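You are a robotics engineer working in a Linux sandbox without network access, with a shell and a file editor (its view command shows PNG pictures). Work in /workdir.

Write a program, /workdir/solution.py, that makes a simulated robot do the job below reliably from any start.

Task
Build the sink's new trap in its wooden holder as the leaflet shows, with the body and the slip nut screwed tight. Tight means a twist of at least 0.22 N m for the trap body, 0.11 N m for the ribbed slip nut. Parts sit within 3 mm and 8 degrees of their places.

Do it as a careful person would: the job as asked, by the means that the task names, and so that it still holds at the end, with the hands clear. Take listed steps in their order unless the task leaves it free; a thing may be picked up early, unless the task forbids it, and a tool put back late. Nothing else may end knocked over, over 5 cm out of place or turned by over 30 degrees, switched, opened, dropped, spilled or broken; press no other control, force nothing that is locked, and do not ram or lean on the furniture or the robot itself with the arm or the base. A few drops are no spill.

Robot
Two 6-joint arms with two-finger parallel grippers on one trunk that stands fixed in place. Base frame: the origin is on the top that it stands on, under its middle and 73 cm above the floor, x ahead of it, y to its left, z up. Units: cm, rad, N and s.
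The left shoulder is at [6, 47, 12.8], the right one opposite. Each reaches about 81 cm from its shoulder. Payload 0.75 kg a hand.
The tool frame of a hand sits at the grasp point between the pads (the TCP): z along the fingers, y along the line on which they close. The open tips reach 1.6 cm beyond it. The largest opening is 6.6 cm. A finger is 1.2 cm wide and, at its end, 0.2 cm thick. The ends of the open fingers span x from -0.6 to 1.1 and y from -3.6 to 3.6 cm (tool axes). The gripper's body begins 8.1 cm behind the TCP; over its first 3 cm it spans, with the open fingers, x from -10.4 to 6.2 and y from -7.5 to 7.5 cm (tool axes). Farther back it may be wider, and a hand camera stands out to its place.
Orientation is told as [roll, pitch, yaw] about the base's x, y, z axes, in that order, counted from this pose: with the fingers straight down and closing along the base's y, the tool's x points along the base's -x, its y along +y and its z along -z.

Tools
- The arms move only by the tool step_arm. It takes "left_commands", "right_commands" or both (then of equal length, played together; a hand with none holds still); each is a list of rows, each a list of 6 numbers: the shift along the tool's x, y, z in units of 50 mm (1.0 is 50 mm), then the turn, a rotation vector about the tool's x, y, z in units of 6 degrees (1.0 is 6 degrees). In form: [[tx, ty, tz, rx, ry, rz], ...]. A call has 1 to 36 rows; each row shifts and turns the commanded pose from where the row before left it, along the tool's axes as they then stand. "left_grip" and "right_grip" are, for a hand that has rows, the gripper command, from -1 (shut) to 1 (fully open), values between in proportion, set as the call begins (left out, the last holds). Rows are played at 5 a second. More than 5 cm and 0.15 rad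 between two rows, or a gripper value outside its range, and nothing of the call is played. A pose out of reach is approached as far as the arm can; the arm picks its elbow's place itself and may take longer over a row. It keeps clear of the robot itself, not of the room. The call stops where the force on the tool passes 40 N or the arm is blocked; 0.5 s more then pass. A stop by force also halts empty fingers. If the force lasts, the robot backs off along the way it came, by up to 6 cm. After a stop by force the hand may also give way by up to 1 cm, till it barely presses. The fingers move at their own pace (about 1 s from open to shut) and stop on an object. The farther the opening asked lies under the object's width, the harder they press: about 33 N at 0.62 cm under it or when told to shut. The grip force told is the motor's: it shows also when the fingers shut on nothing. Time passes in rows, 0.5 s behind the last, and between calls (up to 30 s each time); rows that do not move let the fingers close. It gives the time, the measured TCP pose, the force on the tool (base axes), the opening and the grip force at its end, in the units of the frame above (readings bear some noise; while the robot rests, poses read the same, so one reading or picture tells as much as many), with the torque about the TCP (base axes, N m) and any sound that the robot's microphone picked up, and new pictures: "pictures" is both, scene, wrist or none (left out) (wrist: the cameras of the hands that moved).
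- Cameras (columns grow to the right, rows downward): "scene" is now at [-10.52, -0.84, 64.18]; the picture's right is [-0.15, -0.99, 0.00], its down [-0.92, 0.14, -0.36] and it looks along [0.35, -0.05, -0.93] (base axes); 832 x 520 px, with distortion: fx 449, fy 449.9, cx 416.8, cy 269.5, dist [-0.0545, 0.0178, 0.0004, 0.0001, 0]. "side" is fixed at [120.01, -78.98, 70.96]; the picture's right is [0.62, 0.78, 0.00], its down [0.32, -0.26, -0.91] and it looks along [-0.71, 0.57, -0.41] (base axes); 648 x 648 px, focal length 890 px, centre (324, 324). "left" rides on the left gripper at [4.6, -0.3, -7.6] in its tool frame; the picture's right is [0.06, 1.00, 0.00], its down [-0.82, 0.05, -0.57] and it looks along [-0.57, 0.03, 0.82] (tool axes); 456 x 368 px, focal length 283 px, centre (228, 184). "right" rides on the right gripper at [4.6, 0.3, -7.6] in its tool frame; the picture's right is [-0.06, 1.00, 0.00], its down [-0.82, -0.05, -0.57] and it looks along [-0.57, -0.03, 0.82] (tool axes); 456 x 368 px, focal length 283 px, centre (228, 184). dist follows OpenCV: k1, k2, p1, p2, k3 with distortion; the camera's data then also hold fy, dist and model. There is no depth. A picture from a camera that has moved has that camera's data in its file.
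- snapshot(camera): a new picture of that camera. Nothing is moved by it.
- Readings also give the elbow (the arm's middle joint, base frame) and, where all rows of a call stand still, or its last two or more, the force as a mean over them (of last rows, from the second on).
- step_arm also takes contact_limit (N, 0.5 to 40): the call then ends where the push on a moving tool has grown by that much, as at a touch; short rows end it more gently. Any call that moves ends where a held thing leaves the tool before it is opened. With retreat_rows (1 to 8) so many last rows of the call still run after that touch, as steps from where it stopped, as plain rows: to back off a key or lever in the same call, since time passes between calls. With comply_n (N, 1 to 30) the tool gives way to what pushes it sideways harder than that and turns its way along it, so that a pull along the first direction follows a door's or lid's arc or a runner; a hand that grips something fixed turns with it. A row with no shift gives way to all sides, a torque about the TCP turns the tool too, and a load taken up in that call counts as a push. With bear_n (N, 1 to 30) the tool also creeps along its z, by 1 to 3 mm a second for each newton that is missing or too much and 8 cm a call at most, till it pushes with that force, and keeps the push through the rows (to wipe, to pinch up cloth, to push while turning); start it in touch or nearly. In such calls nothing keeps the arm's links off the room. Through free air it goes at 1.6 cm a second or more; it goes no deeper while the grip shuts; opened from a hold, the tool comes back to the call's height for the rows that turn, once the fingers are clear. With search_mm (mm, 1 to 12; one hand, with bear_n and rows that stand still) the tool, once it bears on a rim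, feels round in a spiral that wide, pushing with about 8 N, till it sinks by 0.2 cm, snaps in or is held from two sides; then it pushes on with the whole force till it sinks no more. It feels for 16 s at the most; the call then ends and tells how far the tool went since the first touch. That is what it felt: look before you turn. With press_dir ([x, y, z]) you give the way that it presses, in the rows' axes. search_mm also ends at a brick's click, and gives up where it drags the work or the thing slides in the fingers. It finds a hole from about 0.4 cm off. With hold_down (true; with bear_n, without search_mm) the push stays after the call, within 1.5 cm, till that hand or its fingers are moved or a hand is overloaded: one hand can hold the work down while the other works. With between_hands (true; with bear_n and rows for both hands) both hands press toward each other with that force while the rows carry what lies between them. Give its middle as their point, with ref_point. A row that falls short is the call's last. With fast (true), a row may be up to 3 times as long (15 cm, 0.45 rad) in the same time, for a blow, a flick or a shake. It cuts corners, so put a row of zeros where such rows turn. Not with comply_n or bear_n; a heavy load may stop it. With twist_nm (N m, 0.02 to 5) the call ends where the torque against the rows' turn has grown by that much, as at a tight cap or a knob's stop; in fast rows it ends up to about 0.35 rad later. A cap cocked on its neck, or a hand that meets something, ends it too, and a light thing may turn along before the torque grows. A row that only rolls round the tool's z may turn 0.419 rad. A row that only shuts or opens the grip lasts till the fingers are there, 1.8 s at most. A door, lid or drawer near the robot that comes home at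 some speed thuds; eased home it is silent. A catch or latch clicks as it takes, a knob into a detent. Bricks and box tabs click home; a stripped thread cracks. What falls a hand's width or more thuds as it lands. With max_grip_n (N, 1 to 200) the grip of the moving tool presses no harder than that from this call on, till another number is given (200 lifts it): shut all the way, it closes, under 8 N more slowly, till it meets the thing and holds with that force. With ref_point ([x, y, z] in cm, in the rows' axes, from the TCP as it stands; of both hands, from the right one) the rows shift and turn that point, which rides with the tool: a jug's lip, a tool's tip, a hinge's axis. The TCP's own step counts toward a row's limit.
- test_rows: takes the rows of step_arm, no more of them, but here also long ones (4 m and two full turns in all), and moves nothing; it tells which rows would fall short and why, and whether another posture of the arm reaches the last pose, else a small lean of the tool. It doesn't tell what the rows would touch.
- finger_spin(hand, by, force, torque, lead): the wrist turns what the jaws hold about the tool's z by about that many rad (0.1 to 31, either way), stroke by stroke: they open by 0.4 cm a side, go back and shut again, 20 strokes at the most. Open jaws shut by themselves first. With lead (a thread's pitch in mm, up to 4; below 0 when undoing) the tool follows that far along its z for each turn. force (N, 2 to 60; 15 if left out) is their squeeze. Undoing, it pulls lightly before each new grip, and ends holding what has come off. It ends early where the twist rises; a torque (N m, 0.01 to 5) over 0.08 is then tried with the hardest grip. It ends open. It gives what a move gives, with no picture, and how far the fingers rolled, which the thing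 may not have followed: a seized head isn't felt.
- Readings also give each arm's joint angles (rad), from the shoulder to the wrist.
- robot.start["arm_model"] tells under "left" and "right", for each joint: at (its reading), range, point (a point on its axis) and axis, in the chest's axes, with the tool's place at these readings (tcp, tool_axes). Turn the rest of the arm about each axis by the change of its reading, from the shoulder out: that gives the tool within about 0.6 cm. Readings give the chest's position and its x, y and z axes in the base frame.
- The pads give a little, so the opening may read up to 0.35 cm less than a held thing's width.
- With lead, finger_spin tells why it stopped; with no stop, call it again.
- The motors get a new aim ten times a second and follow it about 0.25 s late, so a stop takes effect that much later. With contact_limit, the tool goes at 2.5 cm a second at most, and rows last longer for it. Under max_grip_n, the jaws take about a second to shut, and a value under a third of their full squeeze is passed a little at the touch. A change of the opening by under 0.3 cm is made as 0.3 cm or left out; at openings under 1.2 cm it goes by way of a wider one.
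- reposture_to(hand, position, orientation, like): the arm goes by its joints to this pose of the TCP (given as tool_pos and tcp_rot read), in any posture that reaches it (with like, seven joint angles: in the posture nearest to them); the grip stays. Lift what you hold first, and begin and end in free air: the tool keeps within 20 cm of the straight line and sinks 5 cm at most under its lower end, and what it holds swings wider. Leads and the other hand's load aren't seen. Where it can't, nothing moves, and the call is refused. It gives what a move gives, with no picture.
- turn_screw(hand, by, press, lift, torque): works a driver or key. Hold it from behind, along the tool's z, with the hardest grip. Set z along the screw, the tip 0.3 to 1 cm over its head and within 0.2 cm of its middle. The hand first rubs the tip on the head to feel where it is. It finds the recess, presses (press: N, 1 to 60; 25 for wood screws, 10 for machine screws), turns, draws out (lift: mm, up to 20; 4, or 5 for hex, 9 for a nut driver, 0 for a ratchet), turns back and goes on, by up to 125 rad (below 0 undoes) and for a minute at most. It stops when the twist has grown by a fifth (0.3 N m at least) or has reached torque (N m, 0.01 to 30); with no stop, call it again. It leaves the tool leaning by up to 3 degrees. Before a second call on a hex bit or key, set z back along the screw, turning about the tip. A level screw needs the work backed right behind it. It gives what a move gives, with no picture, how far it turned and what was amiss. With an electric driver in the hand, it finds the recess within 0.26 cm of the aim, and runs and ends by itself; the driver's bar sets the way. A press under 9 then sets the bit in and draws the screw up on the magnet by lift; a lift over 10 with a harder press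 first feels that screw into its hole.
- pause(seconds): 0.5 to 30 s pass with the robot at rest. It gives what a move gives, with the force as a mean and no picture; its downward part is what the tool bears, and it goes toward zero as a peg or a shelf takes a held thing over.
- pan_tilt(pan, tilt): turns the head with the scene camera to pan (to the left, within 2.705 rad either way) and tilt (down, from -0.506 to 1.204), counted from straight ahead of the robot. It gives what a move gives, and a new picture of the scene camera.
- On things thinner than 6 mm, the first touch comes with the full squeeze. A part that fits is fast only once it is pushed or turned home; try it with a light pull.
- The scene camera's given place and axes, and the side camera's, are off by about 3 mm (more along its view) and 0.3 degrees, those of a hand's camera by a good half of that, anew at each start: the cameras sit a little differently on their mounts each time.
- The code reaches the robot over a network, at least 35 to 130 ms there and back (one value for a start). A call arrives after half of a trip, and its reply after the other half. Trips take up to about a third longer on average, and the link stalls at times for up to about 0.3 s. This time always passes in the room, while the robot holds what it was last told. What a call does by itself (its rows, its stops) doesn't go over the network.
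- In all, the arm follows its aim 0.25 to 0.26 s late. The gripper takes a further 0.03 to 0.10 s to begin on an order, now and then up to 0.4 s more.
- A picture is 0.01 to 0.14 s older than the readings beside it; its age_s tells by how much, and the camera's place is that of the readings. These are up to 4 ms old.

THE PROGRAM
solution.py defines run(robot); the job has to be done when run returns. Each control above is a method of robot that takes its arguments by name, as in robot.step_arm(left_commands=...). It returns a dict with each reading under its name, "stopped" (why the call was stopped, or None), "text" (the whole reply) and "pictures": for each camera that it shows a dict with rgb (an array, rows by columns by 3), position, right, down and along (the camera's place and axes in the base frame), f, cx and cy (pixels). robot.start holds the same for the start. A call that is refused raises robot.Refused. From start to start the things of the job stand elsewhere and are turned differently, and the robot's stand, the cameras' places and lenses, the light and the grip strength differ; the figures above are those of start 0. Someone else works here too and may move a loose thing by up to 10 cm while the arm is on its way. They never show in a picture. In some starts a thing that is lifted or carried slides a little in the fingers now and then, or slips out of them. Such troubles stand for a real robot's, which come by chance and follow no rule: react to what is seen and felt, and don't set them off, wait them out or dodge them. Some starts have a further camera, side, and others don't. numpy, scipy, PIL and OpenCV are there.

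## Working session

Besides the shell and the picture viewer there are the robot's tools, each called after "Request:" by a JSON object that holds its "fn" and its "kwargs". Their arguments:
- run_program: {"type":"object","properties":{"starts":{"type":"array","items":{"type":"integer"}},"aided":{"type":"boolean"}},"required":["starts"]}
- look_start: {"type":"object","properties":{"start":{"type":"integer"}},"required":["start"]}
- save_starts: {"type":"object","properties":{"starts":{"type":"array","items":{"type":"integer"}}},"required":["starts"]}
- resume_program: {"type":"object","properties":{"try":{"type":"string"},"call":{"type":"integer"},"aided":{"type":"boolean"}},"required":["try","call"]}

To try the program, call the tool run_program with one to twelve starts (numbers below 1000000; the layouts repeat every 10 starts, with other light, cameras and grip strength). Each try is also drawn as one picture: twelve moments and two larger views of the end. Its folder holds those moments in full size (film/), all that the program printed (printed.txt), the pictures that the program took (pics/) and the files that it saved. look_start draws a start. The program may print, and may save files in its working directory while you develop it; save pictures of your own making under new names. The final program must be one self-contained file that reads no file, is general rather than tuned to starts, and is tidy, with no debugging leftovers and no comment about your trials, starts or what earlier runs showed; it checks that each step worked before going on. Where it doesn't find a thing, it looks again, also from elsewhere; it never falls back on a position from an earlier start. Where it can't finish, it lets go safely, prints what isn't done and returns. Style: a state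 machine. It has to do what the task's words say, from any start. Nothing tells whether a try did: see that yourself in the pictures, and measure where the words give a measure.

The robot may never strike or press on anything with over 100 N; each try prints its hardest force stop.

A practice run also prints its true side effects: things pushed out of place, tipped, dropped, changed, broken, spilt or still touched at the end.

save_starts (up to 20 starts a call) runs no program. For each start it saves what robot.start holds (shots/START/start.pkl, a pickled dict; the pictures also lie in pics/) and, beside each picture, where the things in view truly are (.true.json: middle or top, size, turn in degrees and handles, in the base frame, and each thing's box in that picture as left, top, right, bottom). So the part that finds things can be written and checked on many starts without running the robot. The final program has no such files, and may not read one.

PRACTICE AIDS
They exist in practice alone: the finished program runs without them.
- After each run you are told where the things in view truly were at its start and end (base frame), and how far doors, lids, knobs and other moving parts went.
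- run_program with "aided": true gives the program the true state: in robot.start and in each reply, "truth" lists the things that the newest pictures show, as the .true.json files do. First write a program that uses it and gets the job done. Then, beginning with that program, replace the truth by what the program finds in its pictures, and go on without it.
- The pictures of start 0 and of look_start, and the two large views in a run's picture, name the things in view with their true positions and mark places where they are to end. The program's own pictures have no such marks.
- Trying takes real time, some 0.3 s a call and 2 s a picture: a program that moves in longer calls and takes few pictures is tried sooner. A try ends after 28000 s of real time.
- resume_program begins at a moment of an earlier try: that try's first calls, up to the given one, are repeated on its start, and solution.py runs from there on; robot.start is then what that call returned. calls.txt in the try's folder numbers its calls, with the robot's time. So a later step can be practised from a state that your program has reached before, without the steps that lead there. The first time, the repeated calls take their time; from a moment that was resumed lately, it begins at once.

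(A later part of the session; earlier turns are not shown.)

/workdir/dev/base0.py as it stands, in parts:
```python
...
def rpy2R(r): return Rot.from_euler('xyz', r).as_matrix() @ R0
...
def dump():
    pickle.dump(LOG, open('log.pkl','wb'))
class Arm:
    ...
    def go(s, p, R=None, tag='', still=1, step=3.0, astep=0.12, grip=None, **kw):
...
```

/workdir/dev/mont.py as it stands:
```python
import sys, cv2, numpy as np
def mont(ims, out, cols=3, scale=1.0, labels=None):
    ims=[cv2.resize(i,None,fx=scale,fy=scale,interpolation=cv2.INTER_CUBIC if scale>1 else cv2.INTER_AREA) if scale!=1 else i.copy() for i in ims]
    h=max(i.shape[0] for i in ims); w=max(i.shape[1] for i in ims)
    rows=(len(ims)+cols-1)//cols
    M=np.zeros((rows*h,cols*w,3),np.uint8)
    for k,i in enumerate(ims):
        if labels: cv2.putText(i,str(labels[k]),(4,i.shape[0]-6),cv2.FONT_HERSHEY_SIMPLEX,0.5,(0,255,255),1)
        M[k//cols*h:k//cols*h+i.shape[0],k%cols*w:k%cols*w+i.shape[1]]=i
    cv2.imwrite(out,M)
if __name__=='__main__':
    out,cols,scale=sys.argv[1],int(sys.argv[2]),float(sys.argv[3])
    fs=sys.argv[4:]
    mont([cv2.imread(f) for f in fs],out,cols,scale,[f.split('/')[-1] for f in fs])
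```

View /workdir/v/a.png

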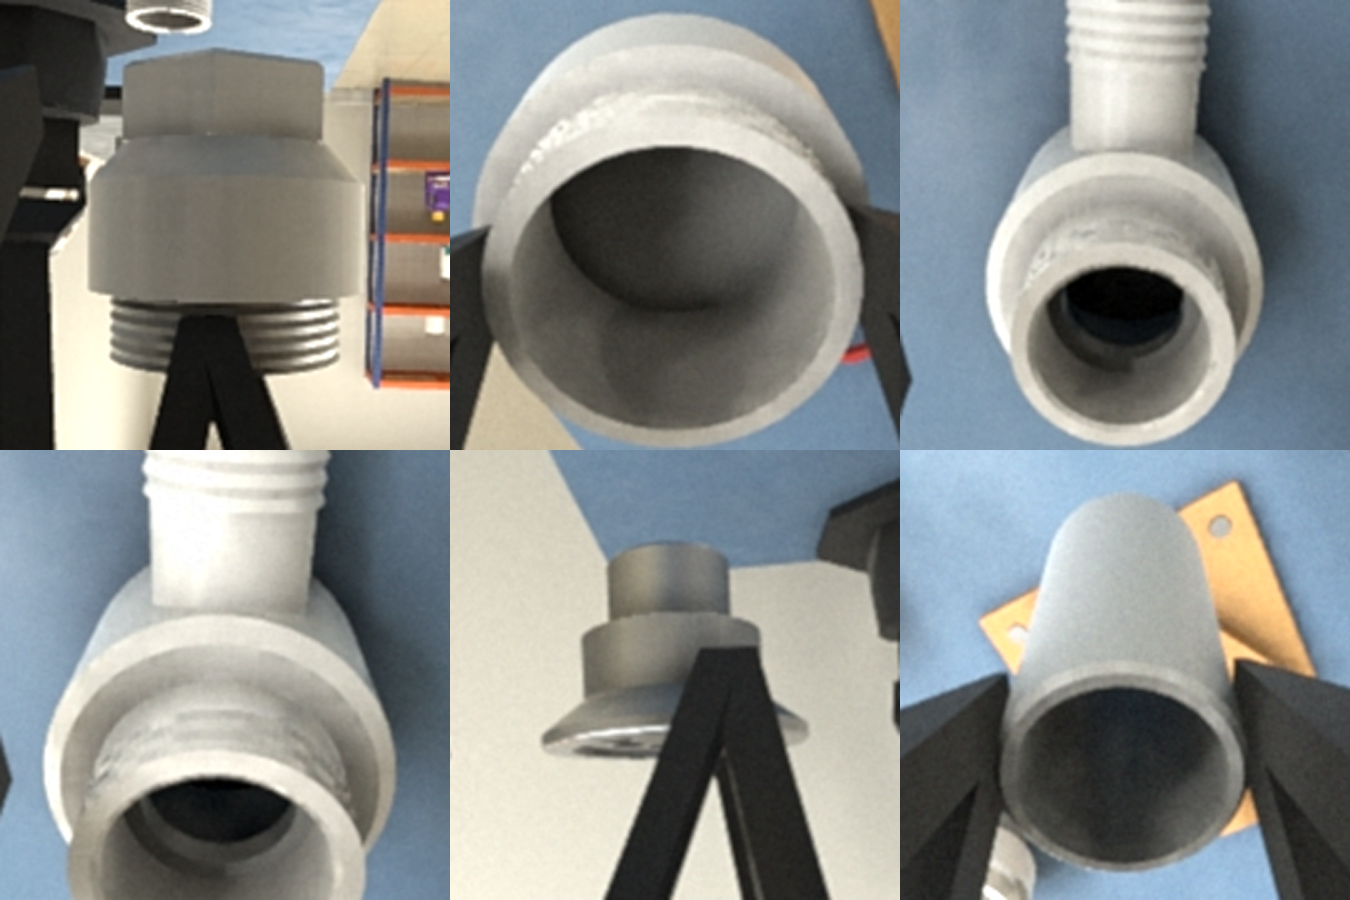

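```bash
cd /workdir && cat > dev/s10_geom.py <<'EOF'
import math

import cv2
import numpy as np
from scipy.spatial import ConvexHull
from scipy.spatial.transform import Rotation

# ---------------------------------------------------------------- geometry
# Lengths are in cm, angles in rad; a pose is a 4 x 4 matrix.

UP = np.array([0.0, 0.0, 1.0])
FINGERS_DOWN = np.diag([-1.0, 1.0, -1.0])


def pose(position=(0.0, 0.0, 0.0), axes=None):
    out = np.eye(4)
    out[:3, 3] = position
    if axes is not None:
        out[:3, :3] = axes
    return out


def turn(vector):
    return Rotation.from_rotvec(vector).as_matrix()


def turn_vector(axes):
    return Rotation.from_matrix(axes).as_rotvec()


def about_z(angle):
    return turn(UP * angle)


def inverse(frame):
    return pose(-frame[:3, :3].T @ frame[:3, 3], frame[:3, :3].T)


def carry(frame, points):
    return np.asarray(points, float) @ frame[:3, :3].T + frame[:3, 3]


def nudged(frame, twist):
    """The frame shifted by twist[:3] and turned about its own origin by twist[3:]."""
    return pose(frame[:3, 3] + twist[:3], turn(twist[3:]) @ frame[:3, :3])


def twist_between(first, second):
    return np.r_[second[:3, 3] - first[:3, 3], turn_vector(second[:3, :3] @ first[:3, :3].T)]


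def wrap(angle, period=2 * math.pi):
    return (angle + period / 2) % period - period / 2


def norm(vector):
    return float(np.linalg.norm(vector))


def unit(vectors):
    return vectors / np.maximum(np.linalg.norm(vectors, axis=-1, keepdims=True), 1e-9)


def heading(frame):
    return math.atan2(frame[1, 0], frame[0, 0])


def lean(frame):
    return math.acos(min(1.0, abs(frame[2, 2])))


def turn_onto(first, second):
    """The least rotation that lays one direction on another."""
    axis = np.cross(first, second)
    return turn(unit(axis) * math.atan2(norm(axis), float(first @ second)))


def circle(count, start=0.0):
    angles = start + np.arange(count) * 2 * math.pi / count
    return np.c_[np.cos(angles), np.sin(angles), np.zeros(count)]


# ---------------------------------------------------------------- shapes
# A piece gives points on its edges with their tangents, and tells which points it hides from an eye.

SKIN = 0.03


class Round:
    """A turned piece about z: circular edges (r, z), outlined walls (r, z0, z1), tubes (r_in, r_out, z0, z1)."""

    def __init__(self, rims=(), walls=(), tubes=(), frame=None):
        self.rims, self.walls, self.tubes = rims, walls, tubes
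        self.frame = np.eye(4) if frame is None else frame

    def edges(self, eye, step):
        eye = carry(inverse(self.frame), eye)
        points, tangents = [np.zeros((0, 3))], [np.zeros((0, 3))]
        for radius, height in self.rims:
            out = circle(max(12, int(2 * math.pi * round(radius, 1) / step)))
            points.append(out * radius + UP * height)
            tangents.append(np.cross(UP, out))
        reach, bearing = math.hypot(eye[0], eye[1]), math.atan2(eye[1], eye[0])
        for radius, low, high in self.walls:
            if reach > 1.15 * radius:
                count = max(2, int(round(high - low, 1) / step))
                heights = low + (high - low) * (np.arange(count) + 0.5) / count
                for side in (-1, 1):
                    foot = circle(1, bearing + side * math.acos(radius / reach)) * radius
                    points.append(foot + heights[:, None] * UP)
                    tangents.append(np.tile(UP, (count, 1)))
        return carry(self.frame, np.vstack(points)), np.vstack(tangents) @ self.frame[:3, :3].T

    def hides(self, points, eye):
        back = inverse(self.frame)
        points = carry(back, points)
        ray = carry(back, eye) - points
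        rise = np.where(np.abs(ray[:, 2]) < 1e-6, 1e-6, ray[:, 2])
        nearest = -(points[:, :2] * ray[:, :2]).sum(1) / np.maximum((ray[:, :2] ** 2).sum(1), 1e-9)
        hidden = np.zeros(len(points), bool)

        def reach(share):
            return np.hypot(points[:, 0] + share * ray[:, 0], points[:, 1] + share * ray[:, 1])

        for inner, outer, low, high in self.tubes:
            a, b = (low + SKIN - points[:, 2]) / rise, (high - SKIN - points[:, 2]) / rise
            first, last = np.maximum(np.minimum(a, b), 0.0), np.minimum(np.maximum(a, b), 1.0)
            hidden |= ((first < last) & (reach(np.clip(nearest, first, last)) < outer - SKIN)
                       & (np.maximum(reach(first), reach(last)) > inner + SKIN))
        return hidden


class Flat:
    """A piece with straight edges (pairs of points) and convex blocks (their corners)."""

    def __init__(self, lines=(), blocks=()):
        self.lines = [np.array(line, float) for line in lines]
        self.blocks = [np.unique(np.round(ConvexHull(block).equations, 5), axis=0) for block in blocks]

    def edges(self, eye, step):
        points, tangents = [np.zeros((0, 3))], [np.zeros((0, 3))]
        for first, last in self.lines:
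            count = max(2, int(round(norm(last - first), 1) / step))
            points.append(first + (last - first) * ((np.arange(count) + 0.5) / count)[:, None])
            tangents.append(np.tile(unit(last - first), (count, 1)))
        return np.vstack(points), np.vstack(tangents)

    def hides(self, points, eye):
        hidden = np.zeros(len(points), bool)
        for planes in self.blocks:
            start = points @ planes[:, :3].T + planes[:, 3] + SKIN
            slope = (eye - points) @ planes[:, :3].T
            share = -start / np.where(np.abs(slope) < 1e-9, 1e-9, slope)
            first = np.where(slope <= -1e-9, share, 0.0).max(1).clip(0.0)
            last = np.where(slope > -1e-9, share, 1.0).min(1).clip(None, 1.0)
            hidden |= first < last
        return hidden


class Torus:
    """A ring of round section that lies on z = 0."""

    def __init__(self, radius, section):
        self.radius, self.section = radius, section
        self.solid = Round(tubes=[(radius - 0.8 * section, radius + 0.8 * section, 0.4 * section, 1.6 * section)])

    def edges(self, eye, step):
        out = circle(max(12, int(2 * math.pi * round(self.radius, 1) / step)))
        middle, along = out * self.radius + UP * self.section, np.cross(UP, out)
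        across = unit(np.cross(along, eye - middle)) * self.section
        return np.vstack([middle + across, middle - across]), np.vstack([along, along])

    def hides(self, points, eye):
        return self.solid.hides(points, eye)


def loop(corners):
    return [(corners[i], corners[(i + 1) % len(corners)]) for i in range(len(corners))]


def hexagon(across_flats, height, start=0.0):
    return circle(6, start) * across_flats / math.sqrt(3) + UP * height


def oblong(length, width, height):
    return np.array([(x * length / 2, y * width / 2, height) for x, y in ((1, 1), (-1, 1), (-1, -1), (1, -1))])


def prism(lower, upper):
    return Flat(loop(lower) + loop(upper) + list(zip(lower, upper)), [np.vstack([lower, upper])])


class Body:
    """A shape (a list of pieces) at a pose."""

    def __init__(self, name, pieces, frame):
        self.name, self.pieces, self.frame = name, pieces, frame

    def edges(self, eye, step):
        eye = carry(inverse(self.frame), eye)
        found = [piece.edges(eye, step) for piece in self.pieces]
        return np.vstack([points for points, _ in found]), np.vstack([tangents for _, tangents in found])

    def hides(self, points, eye):
        back = inverse(self.frame)
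        points, eye = carry(back, points), carry(back, eye)
        return np.any([piece.hides(points, eye) for piece in self.pieces], axis=0)


EOF
cat > dev/s30_view.py <<'EOF'
# ---------------------------------------------------------------- pictures


class View:
    """A picture with its camera; frame holds the picture's right, down and along as columns."""

    def __init__(self, picture):
        left, _, right = np.linalg.svd(np.array([picture["right"], picture["down"], picture["along"]], float).T)
        self.frame = pose(picture["position"], left @ right)
        self.focal = np.array([picture["f"], picture.get("fy", picture["f"])])
        self.centre = np.array([picture["cx"], picture["cy"]]) - 0.5
        self.dist = np.array(picture.get("dist", np.zeros(5)), float)
        self.rgb = np.asarray(picture["rgb"], np.float32)
        self.size = np.array(self.rgb.shape[1::-1])
        self.smooth = cv2.GaussianBlur(self.rgb, (0, 0), 0.6)
        self.slopes = None

    @property
    def eye(self):
        return self.frame[:3, 3]

    def project(self, points):
        local = (points - self.eye) @ self.frame[:3, :3]
        flat = (local[..., :2] / np.maximum(local[..., 2:], 1e-3)).clip(-1.6, 1.6)
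        if self.dist.any():
            k1, k2, p1, p2, k3 = self.dist
            x, y = flat[..., 0], flat[..., 1]
            rr = x * x + y * y
            gain = 1 + rr * (k1 + rr * (k2 + rr * k3))
            flat = np.stack([x * gain + 2 * p1 * x * y + p2 * (rr + 2 * x * x),
                             y * gain + p1 * (rr + 2 * y * y) + 2 * p2 * x * y], -1)
        return flat * self.focal + self.centre

    def shows(self, points, border=3.0):
        pixels = self.project(points)
        return (((points - self.eye) @ self.frame[:3, 2] > 1.0)
                & (pixels > border).all(-1) & (pixels < self.size - 1 - border).all(-1))

    def on_level(self, pixels, height):
        """Where the rays through these pixels meet a level plane."""
        matrix = np.array([[self.focal[0], 0, self.centre[0]], [0, self.focal[1], self.centre[1]], [0, 0, 1]])
        flat = cv2.undistortPoints(np.asarray(pixels, np.float64).reshape(-1, 1, 2), matrix, self.dist)[:, 0]
        rays = np.c_[flat, np.ones(len(flat))] @ self.frame[:3, :3].T
        return self.eye + rays * ((height - self.eye[2]) / np.minimum(rays[:, 2], -1e-3))[:, None]

    @staticmethod
    def sample(image, pixels):
        spots = pixels.reshape(-1, 2).astype(np.float32)
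        padded = np.zeros((-(-max(len(spots), 1) // 1024) * 1024, 2), np.float32)
        padded[:len(spots)] = spots
        values = cv2.remap(image, padded.reshape(-1, 1024, 2), None, cv2.INTER_LINEAR, borderMode=cv2.BORDER_REPLICATE)
        return values.reshape((-1,) + image.shape[2:])[:len(spots)].reshape(pixels.shape[:-1] + image.shape[2:])

    def slope_field(self):
        """Edge strength (0 to 1) times the cosine and sine of twice the edge normal's angle, a little spread."""
        if self.slopes is None:
            dx = cv2.Sobel(self.smooth, cv2.CV_32F, 1, 0) / 8
            dy = cv2.Sobel(self.smooth, cv2.CV_32F, 0, 1) / 8
            field = np.dstack([(dx * dx - dy * dy).sum(2), 2 * (dx * dy).sum(2)])
            power = np.linalg.norm(field, axis=2, keepdims=True)
            self.slopes = cv2.GaussianBlur(field / (power + 50.0), (0, 0), 0.8)
        return self.slopes

    def outline(self, body, others=(), spacing=4.0):
        """The body's edge points in sight: points and tangents in its own frame."""
        step = spacing * norm(body.frame[:3, 3] + 2 * body.frame[:3, 2] - self.eye) / self.focal[0]
        points, tangents = body.edges(self.eye, step)
        world = carry(body.frame, points)
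        along = tangents @ body.frame[:3, :3].T
        keep = self.shows(world) & (np.abs((unit(world - self.eye) * along).sum(1)) < 0.96)
        for other in [body] + [other for other in others if other is not body]:
            if keep.any():
                keep[keep] = ~other.hides(world[keep], self.eye)
        return points[keep], tangents[keep]

    def trace(self, frame, points, tangents):
        """Pixels and picture normals of edge points given in a body's frame."""
        pixels = self.project(carry(frame, points))
        along = unit(self.project(carry(frame, points + 0.01 * tangents)) - pixels)
        return pixels, np.stack([along[..., 1], -along[..., 0]], -1)

    def match(self, pixels, normals):
        """How well edges of these directions lie at these pixels, as a mean over the last but one axis."""
        field = self.sample(self.slope_field(), pixels)
        fit = (field[..., 0] * (normals[..., 0] ** 2 - normals[..., 1] ** 2)
               + field[..., 1] * 2 * normals[..., 0] * normals[..., 1])
        return (fit * ((pixels > 0) & (pixels < self.size - 1)).all(-1)).mean(-1)

    def find_edges(self, pixels, normals, reach):
        """For each pixel the offset along its normal to the likeliest edge, and that edge's weight."""
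        offsets = np.arange(-reach - 1.5, reach + 1.75, 0.5)
        along = np.stack([-normals[:, 1], normals[:, 0]], -1)
        spots = pixels[:, None] + offsets[None, :, None] * normals[:, None]
        rows = [self.sample(self.smooth, spots + side * along[:, None]) for side in (-1.2, 0.0, 1.2)]
        profile = sum(rows) / 3
        across = np.linalg.norm(profile[:, 4:] - profile[:, :-4], axis=2) / 2
        sideways = np.linalg.norm(rows[2] - rows[0], axis=2)[:, 2:-2] / 2.4
        before, here, after = across[:, :-2], across[:, 1:-1], across[:, 2:]
        places = offsets[3:-3] + 0.25 * (after - before) / np.maximum(2 * here - before - after, 1e-3)
        weights = here ** 2 / (here ** 2 + 25.0)
        weights *= (here >= before) & (here > after) & (here > 2.0) & (sideways[:, 1:-1] < 0.5 * here + 1.0)
        best = np.argmax(weights * np.exp(-0.5 * (places.clip(-99, 99) / (0.6 * reach)) ** 2), axis=1)
        index = np.arange(len(pixels))
        return np.where(weights[index, best] > 0, places[index, best], 0.0), weights[index, best]

    def pull(self, points, normals):
        """How far along its normal each point's pixel goes for a shift of the point."""
        pixels = self.project(points)
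        return np.stack([((self.project(points + 1e-3 * axis) - pixels) * normals).sum(1) for axis in np.eye(3)], 1) * 1e3


EOF
cat > dev/shapes0.py <<'EOF'
DIM=dict(
 cup_ri=2.05,cup_ro=2.42,cup_h=6.0,cup_R=2.9,cup_zs=4.65,cup_zc=2.4,cup_af=4.0,cup_zh=1.55,cup_zf=2.2,cup_ch=0.12,
 body_ri=1.62,body_ro=2.0,body_h=6.8,body_R=2.85,body_zs=4.5,body_rs=2.55,body_zt=4.75,body_sr=1.2,body_sz=2.9,body_sl=5.35,body_zb=0.0,
 pipe_ri=1.36,pipe_ro=1.55,pipe_h=7.5,pipe_rb=1.45,pipe_rt=1.52,
 wash_ri=1.65,wash_ro=2.0,wash_h=0.8,wash_rb=2.0,
 nut_ri=1.65,nut_ro=2.48,nut_h=2.4,nut_R=2.5,nut_rb=2.45,
 fit_R=2.8,fit_z=3.65,fit_r2=2.15,fit_r3=1.9,fit_h=3.9,fit_z3=3.8,fit_rs=1.25,fit_zs=1.5,fit_rm=1.9,fit_zm=2.9,
 seal_R=2.65,seal_r=0.2,
 h_l=14.0,h_w=11.0,h_t=0.5,h_af=8.0,h_z=1.9,h_pf=4.2,h_sx=6.0,h_sy=4.5,h_sr=0.4,h_sz=0.55,h_pz=0.5,
 rest_l=8.5,rest_w=2.8,rest_h=1.2)
def shapes(d):
    from types import SimpleNamespace
    d=SimpleNamespace(**d)
    S={}
    lo,hi=hexagon(d.cup_af,d.cup_ch),hexagon(d.cup_af,d.cup_zh)
    S['cup']=[Round(rims=[(d.cup_ri,d.cup_h),(d.cup_ro,d.cup_h),(d.cup_R,d.cup_zs),(d.cup_R,d.cup_zc)],walls=[(d.cup_R,d.cup_zc,d.cup_zs)],
        tubes=[(d.cup_ri,d.cup_ro,d.cup_zs-0.1,d.cup_h),(d.cup_ri,d.cup_R,d.cup_zc,d.cup_zs),(0,2.55,2.0,d.cup_zc+0.1),(0,2.2,d.cup_zh,2.1)]),
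        Flat(loop(lo)+list(zip(lo,hi)),[np.vstack([lo,hi])])]
    S['body']=[Round(rims=[(d.body_ri,d.body_h),(d.body_ro,d.body_h),(d.body_R,d.body_zs),(d.body_R,d.body_zb),(d.body_rs,d.body_zt)],walls=[(d.body_R,0,d.body_zs)],
        tubes=[(d.body_ri,d.body_ro,d.body_zs,d.body_h),(1.3,d.body_R,0,d.body_zs),(1.3,d.body_rs,0,d.body_zt)]),
        Round(rims=[(d.body_sr,d.body_sl)],walls=[(d.body_sr,2.9,d.body_sl)],tubes=[(0,d.body_sr,2.0,d.body_sl)],frame=pose((0,0,d.body_sz),turn([0,math.pi/2,0])))]
    S['pipe']=[Round(rims=[(d.pipe_ri,d.pipe_h),(d.pipe_rt,d.pipe_h),(d.pipe_rb,0.0)],walls=[(d.pipe_ro,0.2,d.pipe_h)],tubes=[(d.pipe_ri,d.pipe_rt,0.2,d.pipe_h),(d.pipe_ri-0.1,d.pipe_rb,0,1)])]
    S['washer']=[Round(rims=[(d.wash_ri,d.wash_h),(d.wash_ro,d.wash_h),(d.wash_rb,0),(d.wash_ri,0)],tubes=[(d.wash_ri,min(d.wash_ro,d.wash_rb),0,d.wash_h)])]
    S['nut']=[Round(rims=[(d.nut_ri,d.nut_h),(d.nut_ro,d.nut_h),(d.nut_rb,0)],walls=[(d.nut_R,0,d.nut_h)],tubes=[(d.nut_ri,min(d.nut_ro,d.nut_rb),0,d.nut_h)])]
    S['fitting']=[Round(rims=[(d.fit_R,d.fit_z),(d.fit_r2,d.fit_h),(d.fit_r3,d.fit_z3),(d.fit_rs,0),(d.fit_rm,d.fit_zs)],walls=[(d.fit_rs,0,d.fit_zs),(d.fit_rm,d.fit_zs,d.fit_zm)],
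        tubes=[(0,d.fit_rs,0,d.fit_zs+.1),(0,d.fit_rm,d.fit_zs,d.fit_z),(0,2.3,3.25,d.fit_z),(0,d.fit_R,d.fit_z-0.06,d.fit_z+0.04)])]
    S['seal']=[Torus(d.seal_R,d.seal_r)]
    S['rest']=[prism(oblong(d.rest_w,d.rest_l,0),oblong(d.rest_w,d.rest_l,d.rest_h))]
    s=math.pi/2
    ol,oh,il,ih=hexagon(d.h_af,d.h_t,s),hexagon(d.h_af,d.h_z,s),hexagon(d.h_pf,d.h_pz,s),hexagon(d.h_pf,d.h_z,s)
    pl,ph=oblong(d.h_l,d.h_w,0),oblong(d.h_l,d.h_w,d.h_t)
    S['holder']=[Flat(loop(pl)+loop(ph)+loop(ol)+loop(oh)+loop(ih)+loop(il),[np.vstack([pl,ph])]+[np.array([k[j] for k in (ol,oh,il,ih) for j in (i,(i+1)%6)]) for i in range(6)])]
    S['holder']+=[Round(rims=[(d.h_sr,d.h_sz)],frame=pose(c)) for c in oblong(2*d.h_sx,2*d.h_sy,0)]
    return S
def fingers(width,pad=0.15):
    out=[]
    for s in (-1,1):
        y0=width/2-pad
        pts=[(x,s*(y0+dy),1.6+pad) for x in (-0.6-pad,0.6+pad) for dy in (0,0.25+2*pad)]
        pts+=[(x,s*(y0+dy),-4.5) for x in (-2.3-pad,2.3+pad) for dy in (0,3.3+2*pad)]
        out.append(np.array(pts))
    return [Flat([],out)]
EOF
cat > dev/lib.py <<'EOF'
import pickle,sys,json
for f in ['s10_geom','s30_view','shapes0']: exec(open('/workdir/dev/'+f+'.py').read())
from mont import mont
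NAMES={'trap cup':'cup','black seal':'seal','inlet pipe':'pipe','red washer':'washer','steel waste fitting':'fitting','trap body':'body','ribbed slip nut':'nut','seal rest':'rest'}
def true_frame(t):
    c=np.array(t['centre'],float); a=math.radians(t['yaw'])
    c[2]=t['foot_top_z'][0]
    if t['name']=='trap body': c[:2]-=1.25*np.array([math.cos(a),math.sin(a)])
    return pose(c,about_z(a))
def tool_frame(r,h): return pose(r[h+'_tool_pos'],Rotation.from_euler('xyz',r[h+'_tcp_rot']).as_matrix()@FINGERS_DOWN)
def draw(v,bodies,occ=(),sc=3,box=None,spacing=4):
    im=cv2.resize(v.rgb[:,:,::-1].astype(np.uint8),None,fx=sc,fy=sc,interpolation=cv2.INTER_CUBIC)
    for b in bodies:
        P,T=v.outline(b,list(bodies)+list(occ),spacing)
        if not len(P): continue
        px,n=v.trace(b.frame,P,T); o,w=v.find_edges(px,n,2.0)
        for p,oo,ww in zip(px,o,w):
            col=(0,255,0) if ww>0 and abs(oo)<0.7 else (0,0,255)
            cv2.circle(im,(int((p[0]+.5)*sc*16-8),int((p[1]+.5)*sc*16-8)),14,col,-1,cv2.LINE_AA,4)
    if box is not None: im=im[box[1]*sc:box[3]*sc,box[0]*sc:box[2]*sc]
    return im
EOF
cat > dev/c1.py <<'EOF'
from lib import *
L3=pickle.load(open('/workdir/runs/003_start0/log.pkl','rb'))
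D=dict(L3); S=shapes(DIM)
st=D['start']; v=View(st['pictures']['scene'])
print(v.on_level([[403,263],[499,251],[514,321],[414,334]],0.5), v.on_level([[458,290]],1.9))
B=[Body(NAMES[t['name']],S[NAMES[t['name']]],true_frame(t)) for t in st['truth']]
B.append(Body('holder',S['holder'],pose((9.5,-10,0),about_z(math.pi/2))))
a=draw(v,B,sc=3,box=(200,170,590,420),spacing=3)
r=D['hold13b']; w=View(r['pictures']['right']); T=tool_frame(r,'right')
print(np.round(inverse(T)@w.frame,4))
b=draw(w,B,[Body('f',fingers(6.6),T)],sc=2)
f=fingers(6.6,0)
for blk in [[(x,s*(3.3+dy),z) for x,dy,z in [(0.6,0,1.6),(0.6,.25,1.6),(2.3,3.3,-4.5),(2.3,0,-4.5),(0.6,0,1.6),(-.6,0,1.6),(-2.3,0,-4.5)]] for s in(-1,1)]:
    cv2.polylines(b,[(w.project(carry(T,blk))*2).astype(np.int32)],False,(255,255,0),1)
mont([a,b],'/workdir/v/a.png',2,0.75)
EOF
cd dev && python3 c1.py
```

```text
[[ 14.8049528   -2.65550444   0.5       ]
 [ 14.53960699 -17.59210215   0.5       ]
 [  3.37177417 -17.37580873   0.5       ]
 [  3.6951957   -2.67626722   0.5       ]] [[ 8.84640055 -9.95568775  1.9       ]]
[[-5.9700e-02 -8.1640e-01 -5.7440e-01  4.6824e+00]
 [ 9.9820e-01 -4.9000e-02 -3.4100e-02  2.4380e-01]
 [-3.0000e-04 -5.7540e-01  8.1790e-01 -7.7534e+00]
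 [ 0.0000e+00  0.0000e+00  0.0000e+00  1.0000e+00]]
```

View /workdir/v/a.png

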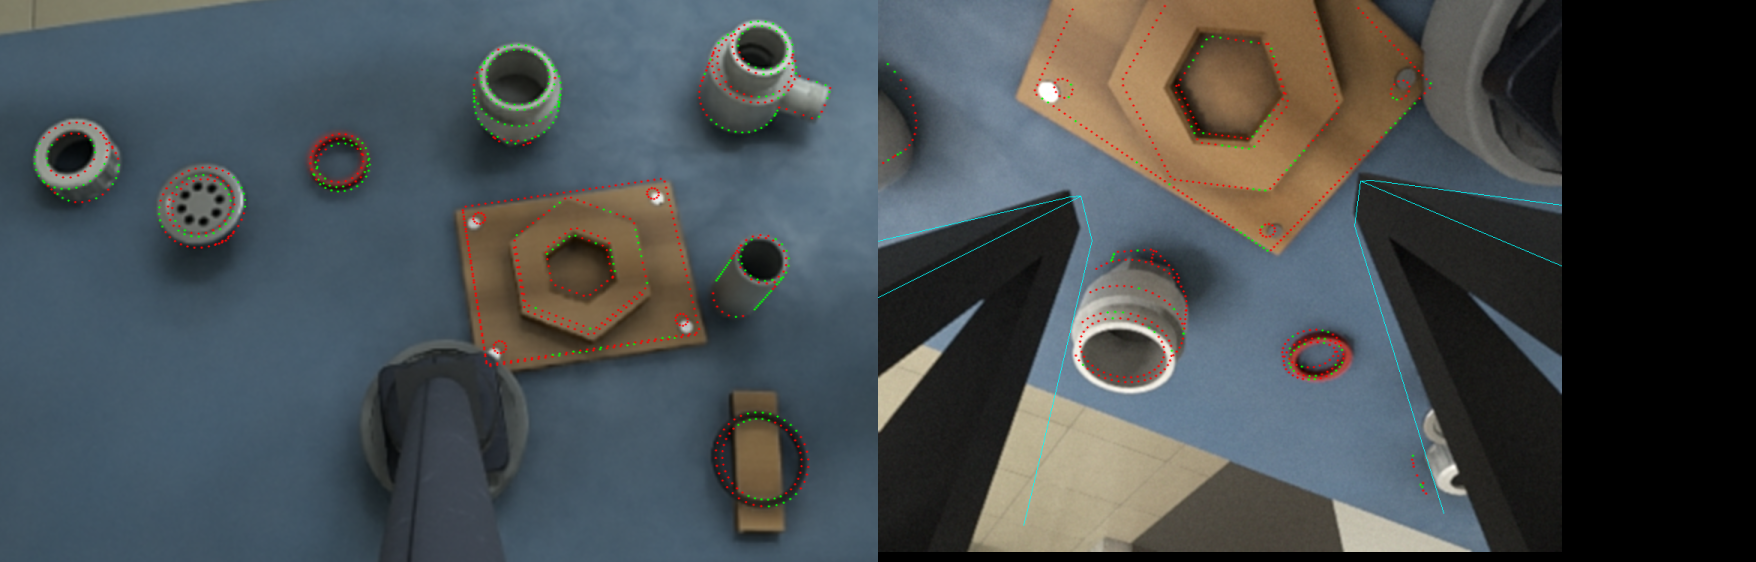

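```bash
cd /workdir && cat > dev/t3.py <<'EOF'
def Ry(a): return Rot.from_rotvec([0,a,0]).as_matrix()
def run(robot):
    keep('start', robot.start)
    A={'left':Arm(robot,'left'), 'right':Arm(robot,'right')}
    T={t['name']:t for t in robot.start['truth']}
    rng=np.random.default_rng(int(abs(robot.start['left_tool_pos'][0]*100)))
    try:
        home={'left':([18,40,24],rpy2R([0,0,-1.3])),'right':([18,-40,24],rpy2R([0,0,1.3]))}
        for h in A:
            A[h].go([min(A[h].p[0],24),A[h].p[1],24] if abs(A[h].p[1])<30 else A[h].p)
            A[h].go(*home[h])
        keep('scene',robot.snapshot(camera='scene'))
        for h,sg in (('left',1),('right',-1)):
            a=A[h]
            for i in range(22):
                p=np.array([rng.uniform(12,21),sg*rng.uniform(-4,28),rng.uniform(11.5,22)])
                base=math.atan2(p[1]-sg*47,p[0]-6)
                yaw=base+rng.uniform(-1.2,1.2)
                if abs(p[1])<14 and abs(yaw)>1.7: yaw=base
                r=a.go(p,rpy2R([0,0,yaw]),tag='v',pictures='wrist')
                if r['stopped']: return
            a.go(*home[h])
    finally:
        dump()
EOF
cat dev/base0.py dev/t3.py > solution.py
```

```text
(no output)
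```

Request:
{"fn": "run_program", "kwargs": {"starts": [0,3,6,7], "aided": true}}

```text
start 0: the program ran to its end; ended at 114 s after 51 calls; force stops 0; side effects: none; picture: runs/005_start0/film.png
truly, at the start (base frame, cm): trap cup middle [21.3, -7.7, 3.0], turned -168.0 degrees; black seal middle [-4.6, -18.8, 1.4], turned 80.0 degrees; inlet pipe middle [6.2, -20.0, 3.8], turned -115.0 degrees; red washer middle [19.6, 4.9, 0.4], turned -85.0 degrees; steel waste fitting middle [16.3, 13.8, 2.0], turned -174.0 degrees; trap body middle [20.0, -24.9, 3.4], turned -121.0 degrees; ribbed slip nut middle [22.0, 22.8, 1.2], turned 107.0 degrees
truly, at the end (base frame, cm): trap cup middle [21.3, -7.7, 3.0], turned -168.0 degrees; black seal middle [-4.6, -18.8, 1.4], turned 80.0 degrees; inlet pipe middle [6.2, -20.0, 3.8], turned -115.0 degrees; red washer middle [19.6, 4.9, 0.4], turned -85.0 degrees; steel waste fitting middle [16.3, 13.8, 2.0], turned -174.0 degrees; trap body middle [20.0, -24.9, 3.4], turned -121.0 degrees; ribbed slip nut middle [22.0, 22.8, 1.2], turned 107.0 degrees; seal rest middle [-4.6, -18.8, 0.6], turned 80.0 degrees
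] w 6.6 stop None
v right cmd [ 16.72 -14.88  13.09] [0.    0.    0.304] got [16.89, -15.3, 13.04] [-0.004, -0.003, 0.302] F [-0.1, -3.8, -1.8] w 6.6 stop None
v right cmd [ 14.19 -12.32  12.6 ] [0.    0.    1.339] got [14.33, -12.79, 12.52] [-0.012, 0.002, 1.329] F [-0.7, -4.6, -0.5] w 6.6 stop None
v right cmd [ 12.41 -25.78  12.31] [0.    0.    1.878] got [12.51, -25.67, 12.42] [-0.011, -0.001, 1.88] F [0.3, 3.8, 0.3] w 6.6 stop None
v right cmd [17.15 -8.93 17.21] [0.    0.    1.286] got [17.32, -9.4, 17.23] [-0.007, 0.002, 1.285] F [-1.4, -5.3, -1.7] w 6.6 stop None
v right cmd [ 13.05 -15.18  12.62] [0.    0.    2.541] got [13.29, -15.15, 12.37] [0.002, 0.014, 2.532] F [1.1, 3.9, -0.6] w 6.6 stop None
v right cmd [ 17.51 -17.17  21.96] [0.    0.    1.015] got [17.28, -17.33, 21.46] [-0.009, 0.011, 1.028] F [0.8, 0.6, -2.1] w 6.6 stop None
v right cmd [ 20.44 -14.87  12.11] [0.    0.    1.648] got [20.41, -14.76, 12.61] [-0.009, -0.007, 1.648] F [0.0, 0.6, 1.7] w 6.6 stop None
v right cmd [ 20.93 -25.67  20.45] [0.    0.    1.198] got [20.84, -25.51, 20.56] [-0.005, -0.011, 1.206] F [2.6, 3.4, 1.4] w 6.6 stop None
v right cmd [12.37 -9.68 21.25] [0.    0.    1.402] got [12.52, -10.02, 21.14] [-0.009, 0.0, 1.402] F [0.1, -4.2, -2.1] w 6.6 stop None
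v right cmd [19.71 -6.59 19.18] [0.   0.   1.53] got [19.52, -6.91, 19.13] [-0.006, 0.002, 1.524] F [-1.9, -4.6, -0.5] w 6.6 stop None
v right cmd [16.22  2.47 12.96] [0.    0.    1.156] got [16.46, 2.2, 12.94] [-0.011, 0.005, 1.161] F [-1.6, -7.7, -1.3] w 6.6 stop None
v right cmd [ 15.58 -10.05  19.6 ] [0.    0.    1.317] got [15.51, -9.85, 19.2] [-0.007, 0.004, 1.318] F [1.4, 5.4, 1.1] w 6.6 stop None
v right cmd [18.19 -4.22 13.29] [0.    0.    1.293] got [18.01, -4.57, 13.22] [-0.007, 0.007, 1.297] F [-1.9, -6.0, -0.7] w 6.6 stop None
v right cmd [18.23 -9.83 19.42] [0.    0.    0.909] got [18.14, -9.55, 19.05] [-0.009, 0.0, 0.921] F [3.0, 5.9, 0.5] w 6.6 stop None
v right cmd [ 15.1  -27.57  17.2 ] [0.    0.    1.914] got [15.08, -27.38, 17.18] [-0.01, -0.004, 1.913] F [0.7, 3.5, 0.3] w 6.6 stop None
v right cmd [ 16.37 -11.06  16.35] [0.    0.    0.585] got [16.53, -11.45, 16.25] [-0.009, -0.004, 0.59] F [-0.5, -5.4, -1.8] w 6.6 stop None
v right cmd [ 19.54 -22.31  13.7 ] [0.    0.    0.758] got [19.5, -22.16, 13.71] [-0.005, -0.006, 0.756] F [1.4, 3.2, 1.2] w 6.6 stop None
 right cmd [ 18. -40.  24.] [0.  0.  1.3] got [17.78, -40.13, 23.52] [0.004, -0.008, 1.295] F [-0.7, 0.6, -2.7] w 6.6 stop None

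start 3: the program ran to its end; ended at 119 s after 51 calls; force stops 0; side effects: none; picture: runs/005_start3/film.png
truly, at the start (base frame, cm): trap cup middle [10.3, 32.3, 3.0], turned 32.0 degrees; black seal middle [14.7, 21.6, 1.4], turned -74.0 degrees; inlet pipe middle [28.4, -3.9, 3.8], turned -33.0 degrees; red washer middle [3.7, -23.0, 0.4], turned -175.0 degrees; steel waste fitting middle [7.1, 8.3, 2.0], turned -96.0 degrees; trap body middle [30.1, 12.2, 3.4], turned 54.0 degrees; ribbed slip nut middle [19.4, -28.3, 1.2], turned 127.0 degrees; trap leaflet middle [49.5, 8.7, 13.3], turned -89.0 degrees; seal rest middle [14.7, 21.6, 0.6], turned -74.0 degrees
truly, at the end (base frame, cm): trap cup middle [10.3, 32.3, 3.0], turned 32.0 degrees; black seal middle [14.7, 21.6, 1.4], turned -74.0 degrees; inlet pipe middle [28.4, -3.9, 3.8], turned -33.0 degrees; red washer middle [3.7, -23.0, 0.4], turned -175.0 degrees; steel waste fitting middle [7.1, 8.3, 2.0], turned -96.0 degrees; trap body middle [30.1, 12.2, 3.4], turned 54.0 degrees; ribbed slip nut middle [19.4, -28.3, 1.2], turned 127.0 degrees; seal rest middle [14.7, 21.6, 0.6], turned -74.0 degrees
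.7, 5.3, 1.3] w 6.59 stop None
v right cmd [14.38  1.24 17.31] [0.    0.    1.399] got [14.73, 1.07, 17.43] [-0.011, 0.0, 1.402] F [-0.2, -7.6, -2.1] w 6.59 stop None
v right cmd [ 19.88 -21.31  15.98] [0.    0.    2.022] got [19.85, -21.17, 16.01] [-0.005, 0.007, 2.016] F [1.2, 4.7, 0.8] w 6.59 stop None
v right cmd [14.21 -6.46 17.13] [0.    0.    1.371] got [14.31, -6.82, 17.35] [-0.009, 0.0, 1.372] F [-0.9, -4.9, -1.3] w 6.59 stop None
v right cmd [ 14.55 -17.95  12.76] [0.   0.   2.04] got [14.71, -17.85, 12.81] [-0.01, 0.005, 2.042] F [1.3, 2.8, 0.4] w 6.59 stop None
v right cmd [ 12.68 -15.73  19.02] [0.   0.   1.54] got [12.82, -16.02, 18.91] [-0.01, 0.005, 1.543] F [-0.3, -3.3, -2.6] w 6.59 stop None
v right cmd [17.21  3.6  19.78] [0.    0.    1.353] got [17.28, 3.5, 19.89] [-0.012, 0.002, 1.359] F [-2.4, -9.6, -3.1] w 6.59 stop None
v right cmd [16.61  2.44 14.76] [0.    0.    1.296] got [17.02, 2.55, 13.73] [-0.012, 0.019, 1.295] F [1.8, 9.3, 0.0] w 6.59 stop None
v right cmd [ 20.57 -12.25  17.92] [0.  0.  0.2] got [20.52, -12.12, 17.73] [-0.009, -0.003, 0.208] F [1.5, 5.0, 1.2] w 6.59 stop None
v right cmd [ 19.   -16.29  14.66] [0.    0.    0.232] got [18.89, -16.17, 14.61] [-0.005, -0.005, 0.228] F [1.5, 4.6, 0.8] w 6.59 stop None
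v right cmd [12.19 -1.18 17.85] [0.    0.    1.431] got [12.43, -1.38, 17.97] [-0.011, 0.002, 1.423] F [-1.4, -6.0, -2.4] w 6.59 stop None
v right cmd [ 13.71 -25.03  13.16] [0.    0.    0.359] got [13.73, -24.94, 13.2] [-0.004, -0.009, 0.365] F [1.3, 3.8, 1.2] w 6.59 stop None
v right cmd [ 18.73 -18.06  12.31] [0.    0.    2.238] got [18.55, -18.35, 12.45] [-0.01, 0.003, 2.23] F [-2.5, -3.0, -1.1] w 6.59 stop None
v right cmd [18.19  2.71 21.92] [0.   0.   1.33] got [18.58, 2.49, 21.91] [-0.012, 0.005, 1.334] F [-2.7, -8.6, -4.1] w 6.59 stop None
v right cmd [16.1  -1.19 21.19] [0.    0.    1.453] got [16.52, -1.14, 20.51] [-0.007, 0.016, 1.44] F [1.5, 7.7, 2.1] w 6.59 stop None
v right cmd [ 14.6  -14.1   18.98] [0.   0.   0.14] got [14.41, -13.96, 18.93] [-0.008, -0.012, 0.147] F [1.0, 4.2, 0.4] w 6.59 stop None
v right cmd [ 15.79 -26.64  19.87] [0.    0.    0.109] got [15.75, -26.6, 20.23] [0.005, -0.011, 0.108] F [1.2, 3.6, 2.1] w 6.59 stop None
v right cmd [ 13.68 -16.    21.9 ] [0.    0.    1.247] got [13.7, -16.5, 22.01] [-0.01, 0.0, 1.236] F [-0.3, -4.1, -2.8] w 6.59 stop None
 right cmd [ 18. -40.  24.] [0.  0.  1.3] got [18.11, -39.93, 24.14] [-0.003, -0.015, 1.295] F [1.5, 1.7, 1.4] w 6.59 stop None

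start 6: the program ran to its end; ended at 111 s after 51 calls; force stops 0; side effects: none; picture: runs/005_start6/film.png
truly, at the start (base frame, cm): trap cup middle [22.9, -7.6, 3.0], turned -85.0 degrees; black seal middle [5.2, -11.1, 1.4], turned 54.0 degrees; inlet pipe middle [14.4, 33.6, 3.8], turned -76.0 degrees; red washer middle [11.9, 22.4, 0.4], turned -9.0 degrees; steel waste fitting middle [22.9, 22.0, 2.0], turned -167.0 degrees; trap body middle [20.3, -18.4, 3.4], turned 73.0 degrees; ribbed slip nut middle [23.4, 5.3, 1.2], turned 40.0 degrees; seal rest middle [5.2, -11.1, 0.6], turned 54.0 degrees
truly, at the end (base frame, cm): trap cup middle [22.9, -7.6, 3.0], turned -85.0 degrees; black seal middle [5.2, -11.1, 1.4], turned 54.0 degrees; inlet pipe middle [14.4, 33.6, 3.8], turned -76.0 degrees; red washer middle [11.9, 22.4, 0.4], turned -9.0 degrees; steel waste fitting middle [22.9, 22.0, 2.0], turned -167.0 degrees; trap body middle [20.3, -18.4, 3.4], turned 73.0 degrees; ribbed slip nut middle [23.4, 5.3, 1.2], turned 40.0 degrees; seal rest middle [5.2, -11.1, 0.6], turned 54.0 degrees
 [-2.0, -0.7, -2.8] w 6.6 stop None
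v right cmd [20.88 -8.62 20.11] [0.    0.    1.123] got [20.57, -9.04, 20.16] [-0.005, -0.003, 1.133] F [-2.5, -5.7, -2.0] w 6.6 stop None
v right cmd [12.56 -3.01 17.12] [0.    0.    0.458] got [12.66, -3.44, 17.15] [-0.003, -0.005, 0.463] F [-0.2, -5.6, -1.9] w 6.6 stop None
v right cmd [ 19.11 -24.57  17.89] [0.    0.    2.056] got [18.98, -24.48, 18.02] [-0.007, -0.005, 2.058] F [1.4, 4.5, 1.9] w 6.6 stop None
v right cmd [19.71  0.42 12.47] [0.    0.    1.289] got [19.88, 0.09, 12.62] [-0.004, -0.002, 1.288] F [-1.7, -7.8, -1.9] w 6.6 stop None
v right cmd [13.86 -0.96 15.15] [0.    0.    1.402] got [14.14, -1.01, 14.67] [-0.005, 0.007, 1.398] F [2.0, 7.9, -0.3] w 6.6 stop None
v right cmd [17.33 -0.19 21.84] [0.    0.    1.333] got [17.06, -0.53, 22.07] [-0.007, -0.002, 1.341] F [-2.0, -5.3, -1.4] w 6.6 stop None
v right cmd [ 20.18 -19.85  13.57] [0.    0.    0.271] got [20.07, -19.77, 13.63] [0.003, -0.002, 0.281] F [2.3, 5.2, 0.0] w 6.6 stop None
v right cmd [ 12.49 -19.12  18.01] [0.    0.    2.512] got [12.6, -19.54, 17.57] [0.005, 0.009, 2.5] F [-0.3, 0.8, -2.3] w 6.6 stop None
v right cmd [19.56 -0.97 16.82] [0.    0.    1.689] got [19.16, -1.2, 16.9] [-0.005, 0.002, 1.702] F [-2.3, -7.1, -2.4] w 6.6 stop None
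v right cmd [16.6   0.71 18.3 ] [0.    0.    1.352] got [16.67, 0.36, 18.49] [-0.005, 0.0, 1.352] F [-1.7, -8.1, -2.7] w 6.6 stop None
v right cmd [18.67  1.13 20.86] [0.    0.    1.313] got [18.37, 0.9, 20.99] [-0.005, 0.0, 1.319] F [-2.6, -8.3, -4.3] w 6.6 stop None
v right cmd [ 17.6  -26.96  15.7 ] [0.    0.    0.734] got [17.48, -26.84, 15.8] [0.005, -0.007, 0.747] F [1.6, 4.1, 1.1] w 6.6 stop None
v right cmd [ 14.19 -11.44  15.13] [0.    0.    1.334] got [14.29, -11.94, 15.15] [-0.003, -0.005, 1.32] F [-0.7, -4.6, -1.7] w 6.6 stop None
v right cmd [ 15.28 -22.56  19.52] [0.    0.    1.658] got [15.1, -22.46, 19.47] [-0.009, -0.01, 1.66] F [1.1, 4.0, 0.6] w 6.6 stop None
v right cmd [14.83 -7.76 16.24] [0.    0.    1.349] got [14.95, -8.15, 16.21] [-0.005, -0.003, 1.348] F [-0.7, -5.5, -2.6] w 6.6 stop None
v right cmd [13.55 -8.68 20.31] [0.    0.    1.376] got [13.63, -8.94, 19.5] [-0.007, 0.017, 1.373] F [1.7, 1.1, -2.9] w 6.6 stop None
v right cmd [13.87 -4.83 19.21] [0.   0.   0.53] got [14.02, -5.3, 19.27] [-0.002, -0.01, 0.529] F [-0.3, -6.1, -1.1] w 6.6 stop None
 right cmd [ 18. -40.  24.] [0.  0.  1.3] got [17.89, -40.02, 23.88] [-0.003, -0.018, 1.304] F [1.4, 3.3, 1.9] w 6.6 stop None

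start 7: the program ran to its end; ended at 112 s after 51 calls; force stops 0; side effects: none; picture: runs/005_start7/film.png
truly, at the start (base frame, cm): trap cup middle [24.9, -27.8, 3.0], turned -67.0 degrees; black seal middle [15.0, -29.1, 1.4], turned 81.0 degrees; inlet pipe middle [16.8, -19.4, 3.8], turned -154.0 degrees; red washer middle [27.6, -0.7, 0.4], turned 39.0 degrees; steel waste fitting middle [24.5, 18.7, 2.0], turned 140.0 degrees; trap body middle [1.1, -12.8, 3.4], turned 167.0 degrees; ribbed slip nut middle [5.7, 27.2, 1.2], turned 89.0 degrees; seal rest middle [15.0, -29.1, 0.6], turned 81.0 degrees
truly, at the end (base frame, cm): trap cup middle [24.9, -27.8, 3.0], turned -67.0 degrees; black seal middle [15.0, -29.1, 1.4], turned 81.0 degrees; inlet pipe middle [16.8, -19.4, 3.8], turned -154.0 degrees; red washer middle [27.6, -0.7, 0.4], turned 39.0 degrees; steel waste fitting middle [24.5, 18.7, 2.0], turned 140.0 degrees; trap body middle [1.1, -12.8, 3.4], turned 167.0 degrees; ribbed slip nut middle [5.7, 27.2, 1.2], turned 89.0 degrees; seal rest middle [15.0, -29.1, 0.6], turned 81.0 degrees
8] F [3.4, 5.4, 1.0] w 6.6 stop None
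v right cmd [14.44 -6.07 21.85] [0.    0.    0.474] got [14.48, -6.26, 21.76] [-0.009, -0.005, 0.476] F [-1.1, -5.7, -2.9] w 6.6 stop None
v right cmd [ 13.34 -27.47  13.79] [0.   0.   2.29] got [13.41, -27.3, 13.91] [-0.011, 0.007, 2.288] F [0.7, 3.5, 0.8] w 6.6 stop None
v right cmd [14.4  -9.24 20.58] [0.  0.  1.3] got [14.4, -9.63, 20.58] [-0.012, 0.005, 1.302] F [-0.9, -5.4, -2.7] w 6.6 stop None
v right cmd [ 17.01 -26.44  17.16] [0.    0.    0.139] got [17.06, -26.28, 17.33] [-0.005, -0.011, 0.152] F [2.2, 3.1, 1.9] w 6.6 stop None
v right cmd [15.06  1.68 13.82] [0.    0.    0.337] got [15.24, 1.44, 13.93] [-0.012, -0.007, 0.327] F [-1.1, -8.0, -2.0] w 6.6 stop None
v right cmd [ 15.49 -24.77  17.77] [0.    0.    1.977] got [15.45, -24.61, 17.91] [-0.012, 0.003, 1.977] F [0.7, 3.9, 0.8] w 6.6 stop None
v right cmd [18.57 -9.62 20.77] [0.    0.    1.246] got [18.75, -9.94, 20.69] [-0.012, 0.001, 1.251] F [-0.2, -5.2, -2.5] w 6.6 stop None
v right cmd [ 15.5  -13.76  18.07] [0.    0.    0.698] got [15.78, -13.67, 17.94] [-0.012, -0.003, 0.697] F [2.2, 4.5, 0.9] w 6.6 stop None
v right cmd [ 16.95 -17.27  16.64] [0.    0.    0.356] got [16.99, -17.1, 16.67] [-0.009, -0.009, 0.367] F [1.1, 4.4, 1.1] w 6.6 stop None
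v right cmd [15.86 -7.66 15.06] [0.  0.  0.4] got [16.18, -7.99, 15.11] [-0.011, -0.007, 0.398] F [-0.8, -2.9, -0.3] w 6.6 stop None
v right cmd [ 15.36 -22.92  21.92] [0.    0.    1.281] got [15.57, -22.68, 22.0] [-0.007, -0.005, 1.276] F [0.3, 5.0, 1.8] w 6.6 stop None
v right cmd [19.95  1.61 21.2 ] [0.    0.    1.291] got [20.39, 1.28, 21.4] [-0.012, 0.003, 1.288] F [-3.7, -10.3, -4.2] w 6.6 stop None
v right cmd [ 16.72 -17.37  16.46] [0.    0.    2.236] got [16.92, -17.01, 16.45] [-0.002, 0.01, 2.232] F [0.9, 4.6, 1.0] w 6.6 stop None
v right cmd [ 12.12 -27.69  11.69] [0.    0.    0.983] got [12.41, -27.59, 11.95] [-0.009, -0.007, 0.986] F [2.3, 3.2, 1.2] w 6.6 stop None
v right cmd [ 19.28 -10.08  13.22] [0.    0.    1.226] got [19.2, -10.32, 13.39] [-0.009, 0.002, 1.222] F [-2.4, -5.4, -1.3] w 6.6 stop None
v right cmd [16.42  1.61 16.63] [0.    0.    0.325] got [16.65, 1.23, 16.72] [-0.009, -0.007, 0.328] F [-1.5, -8.9, -2.3] w 6.6 stop None
v right cmd [ 19.27 -18.91  12.13] [0.   0.   0.67] got [19.42, -18.92, 12.29] [-0.007, 0.0, 0.662] F [2.0, 4.9, 0.1] w 6.6 stop None
 right cmd [ 18. -40.  24.] [0.  0.  1.3] got [17.74, -40.1, 23.71] [0.0, -0.004, 1.295] F [0.3, 1.3, -2.4] w 6.6 stop None
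```

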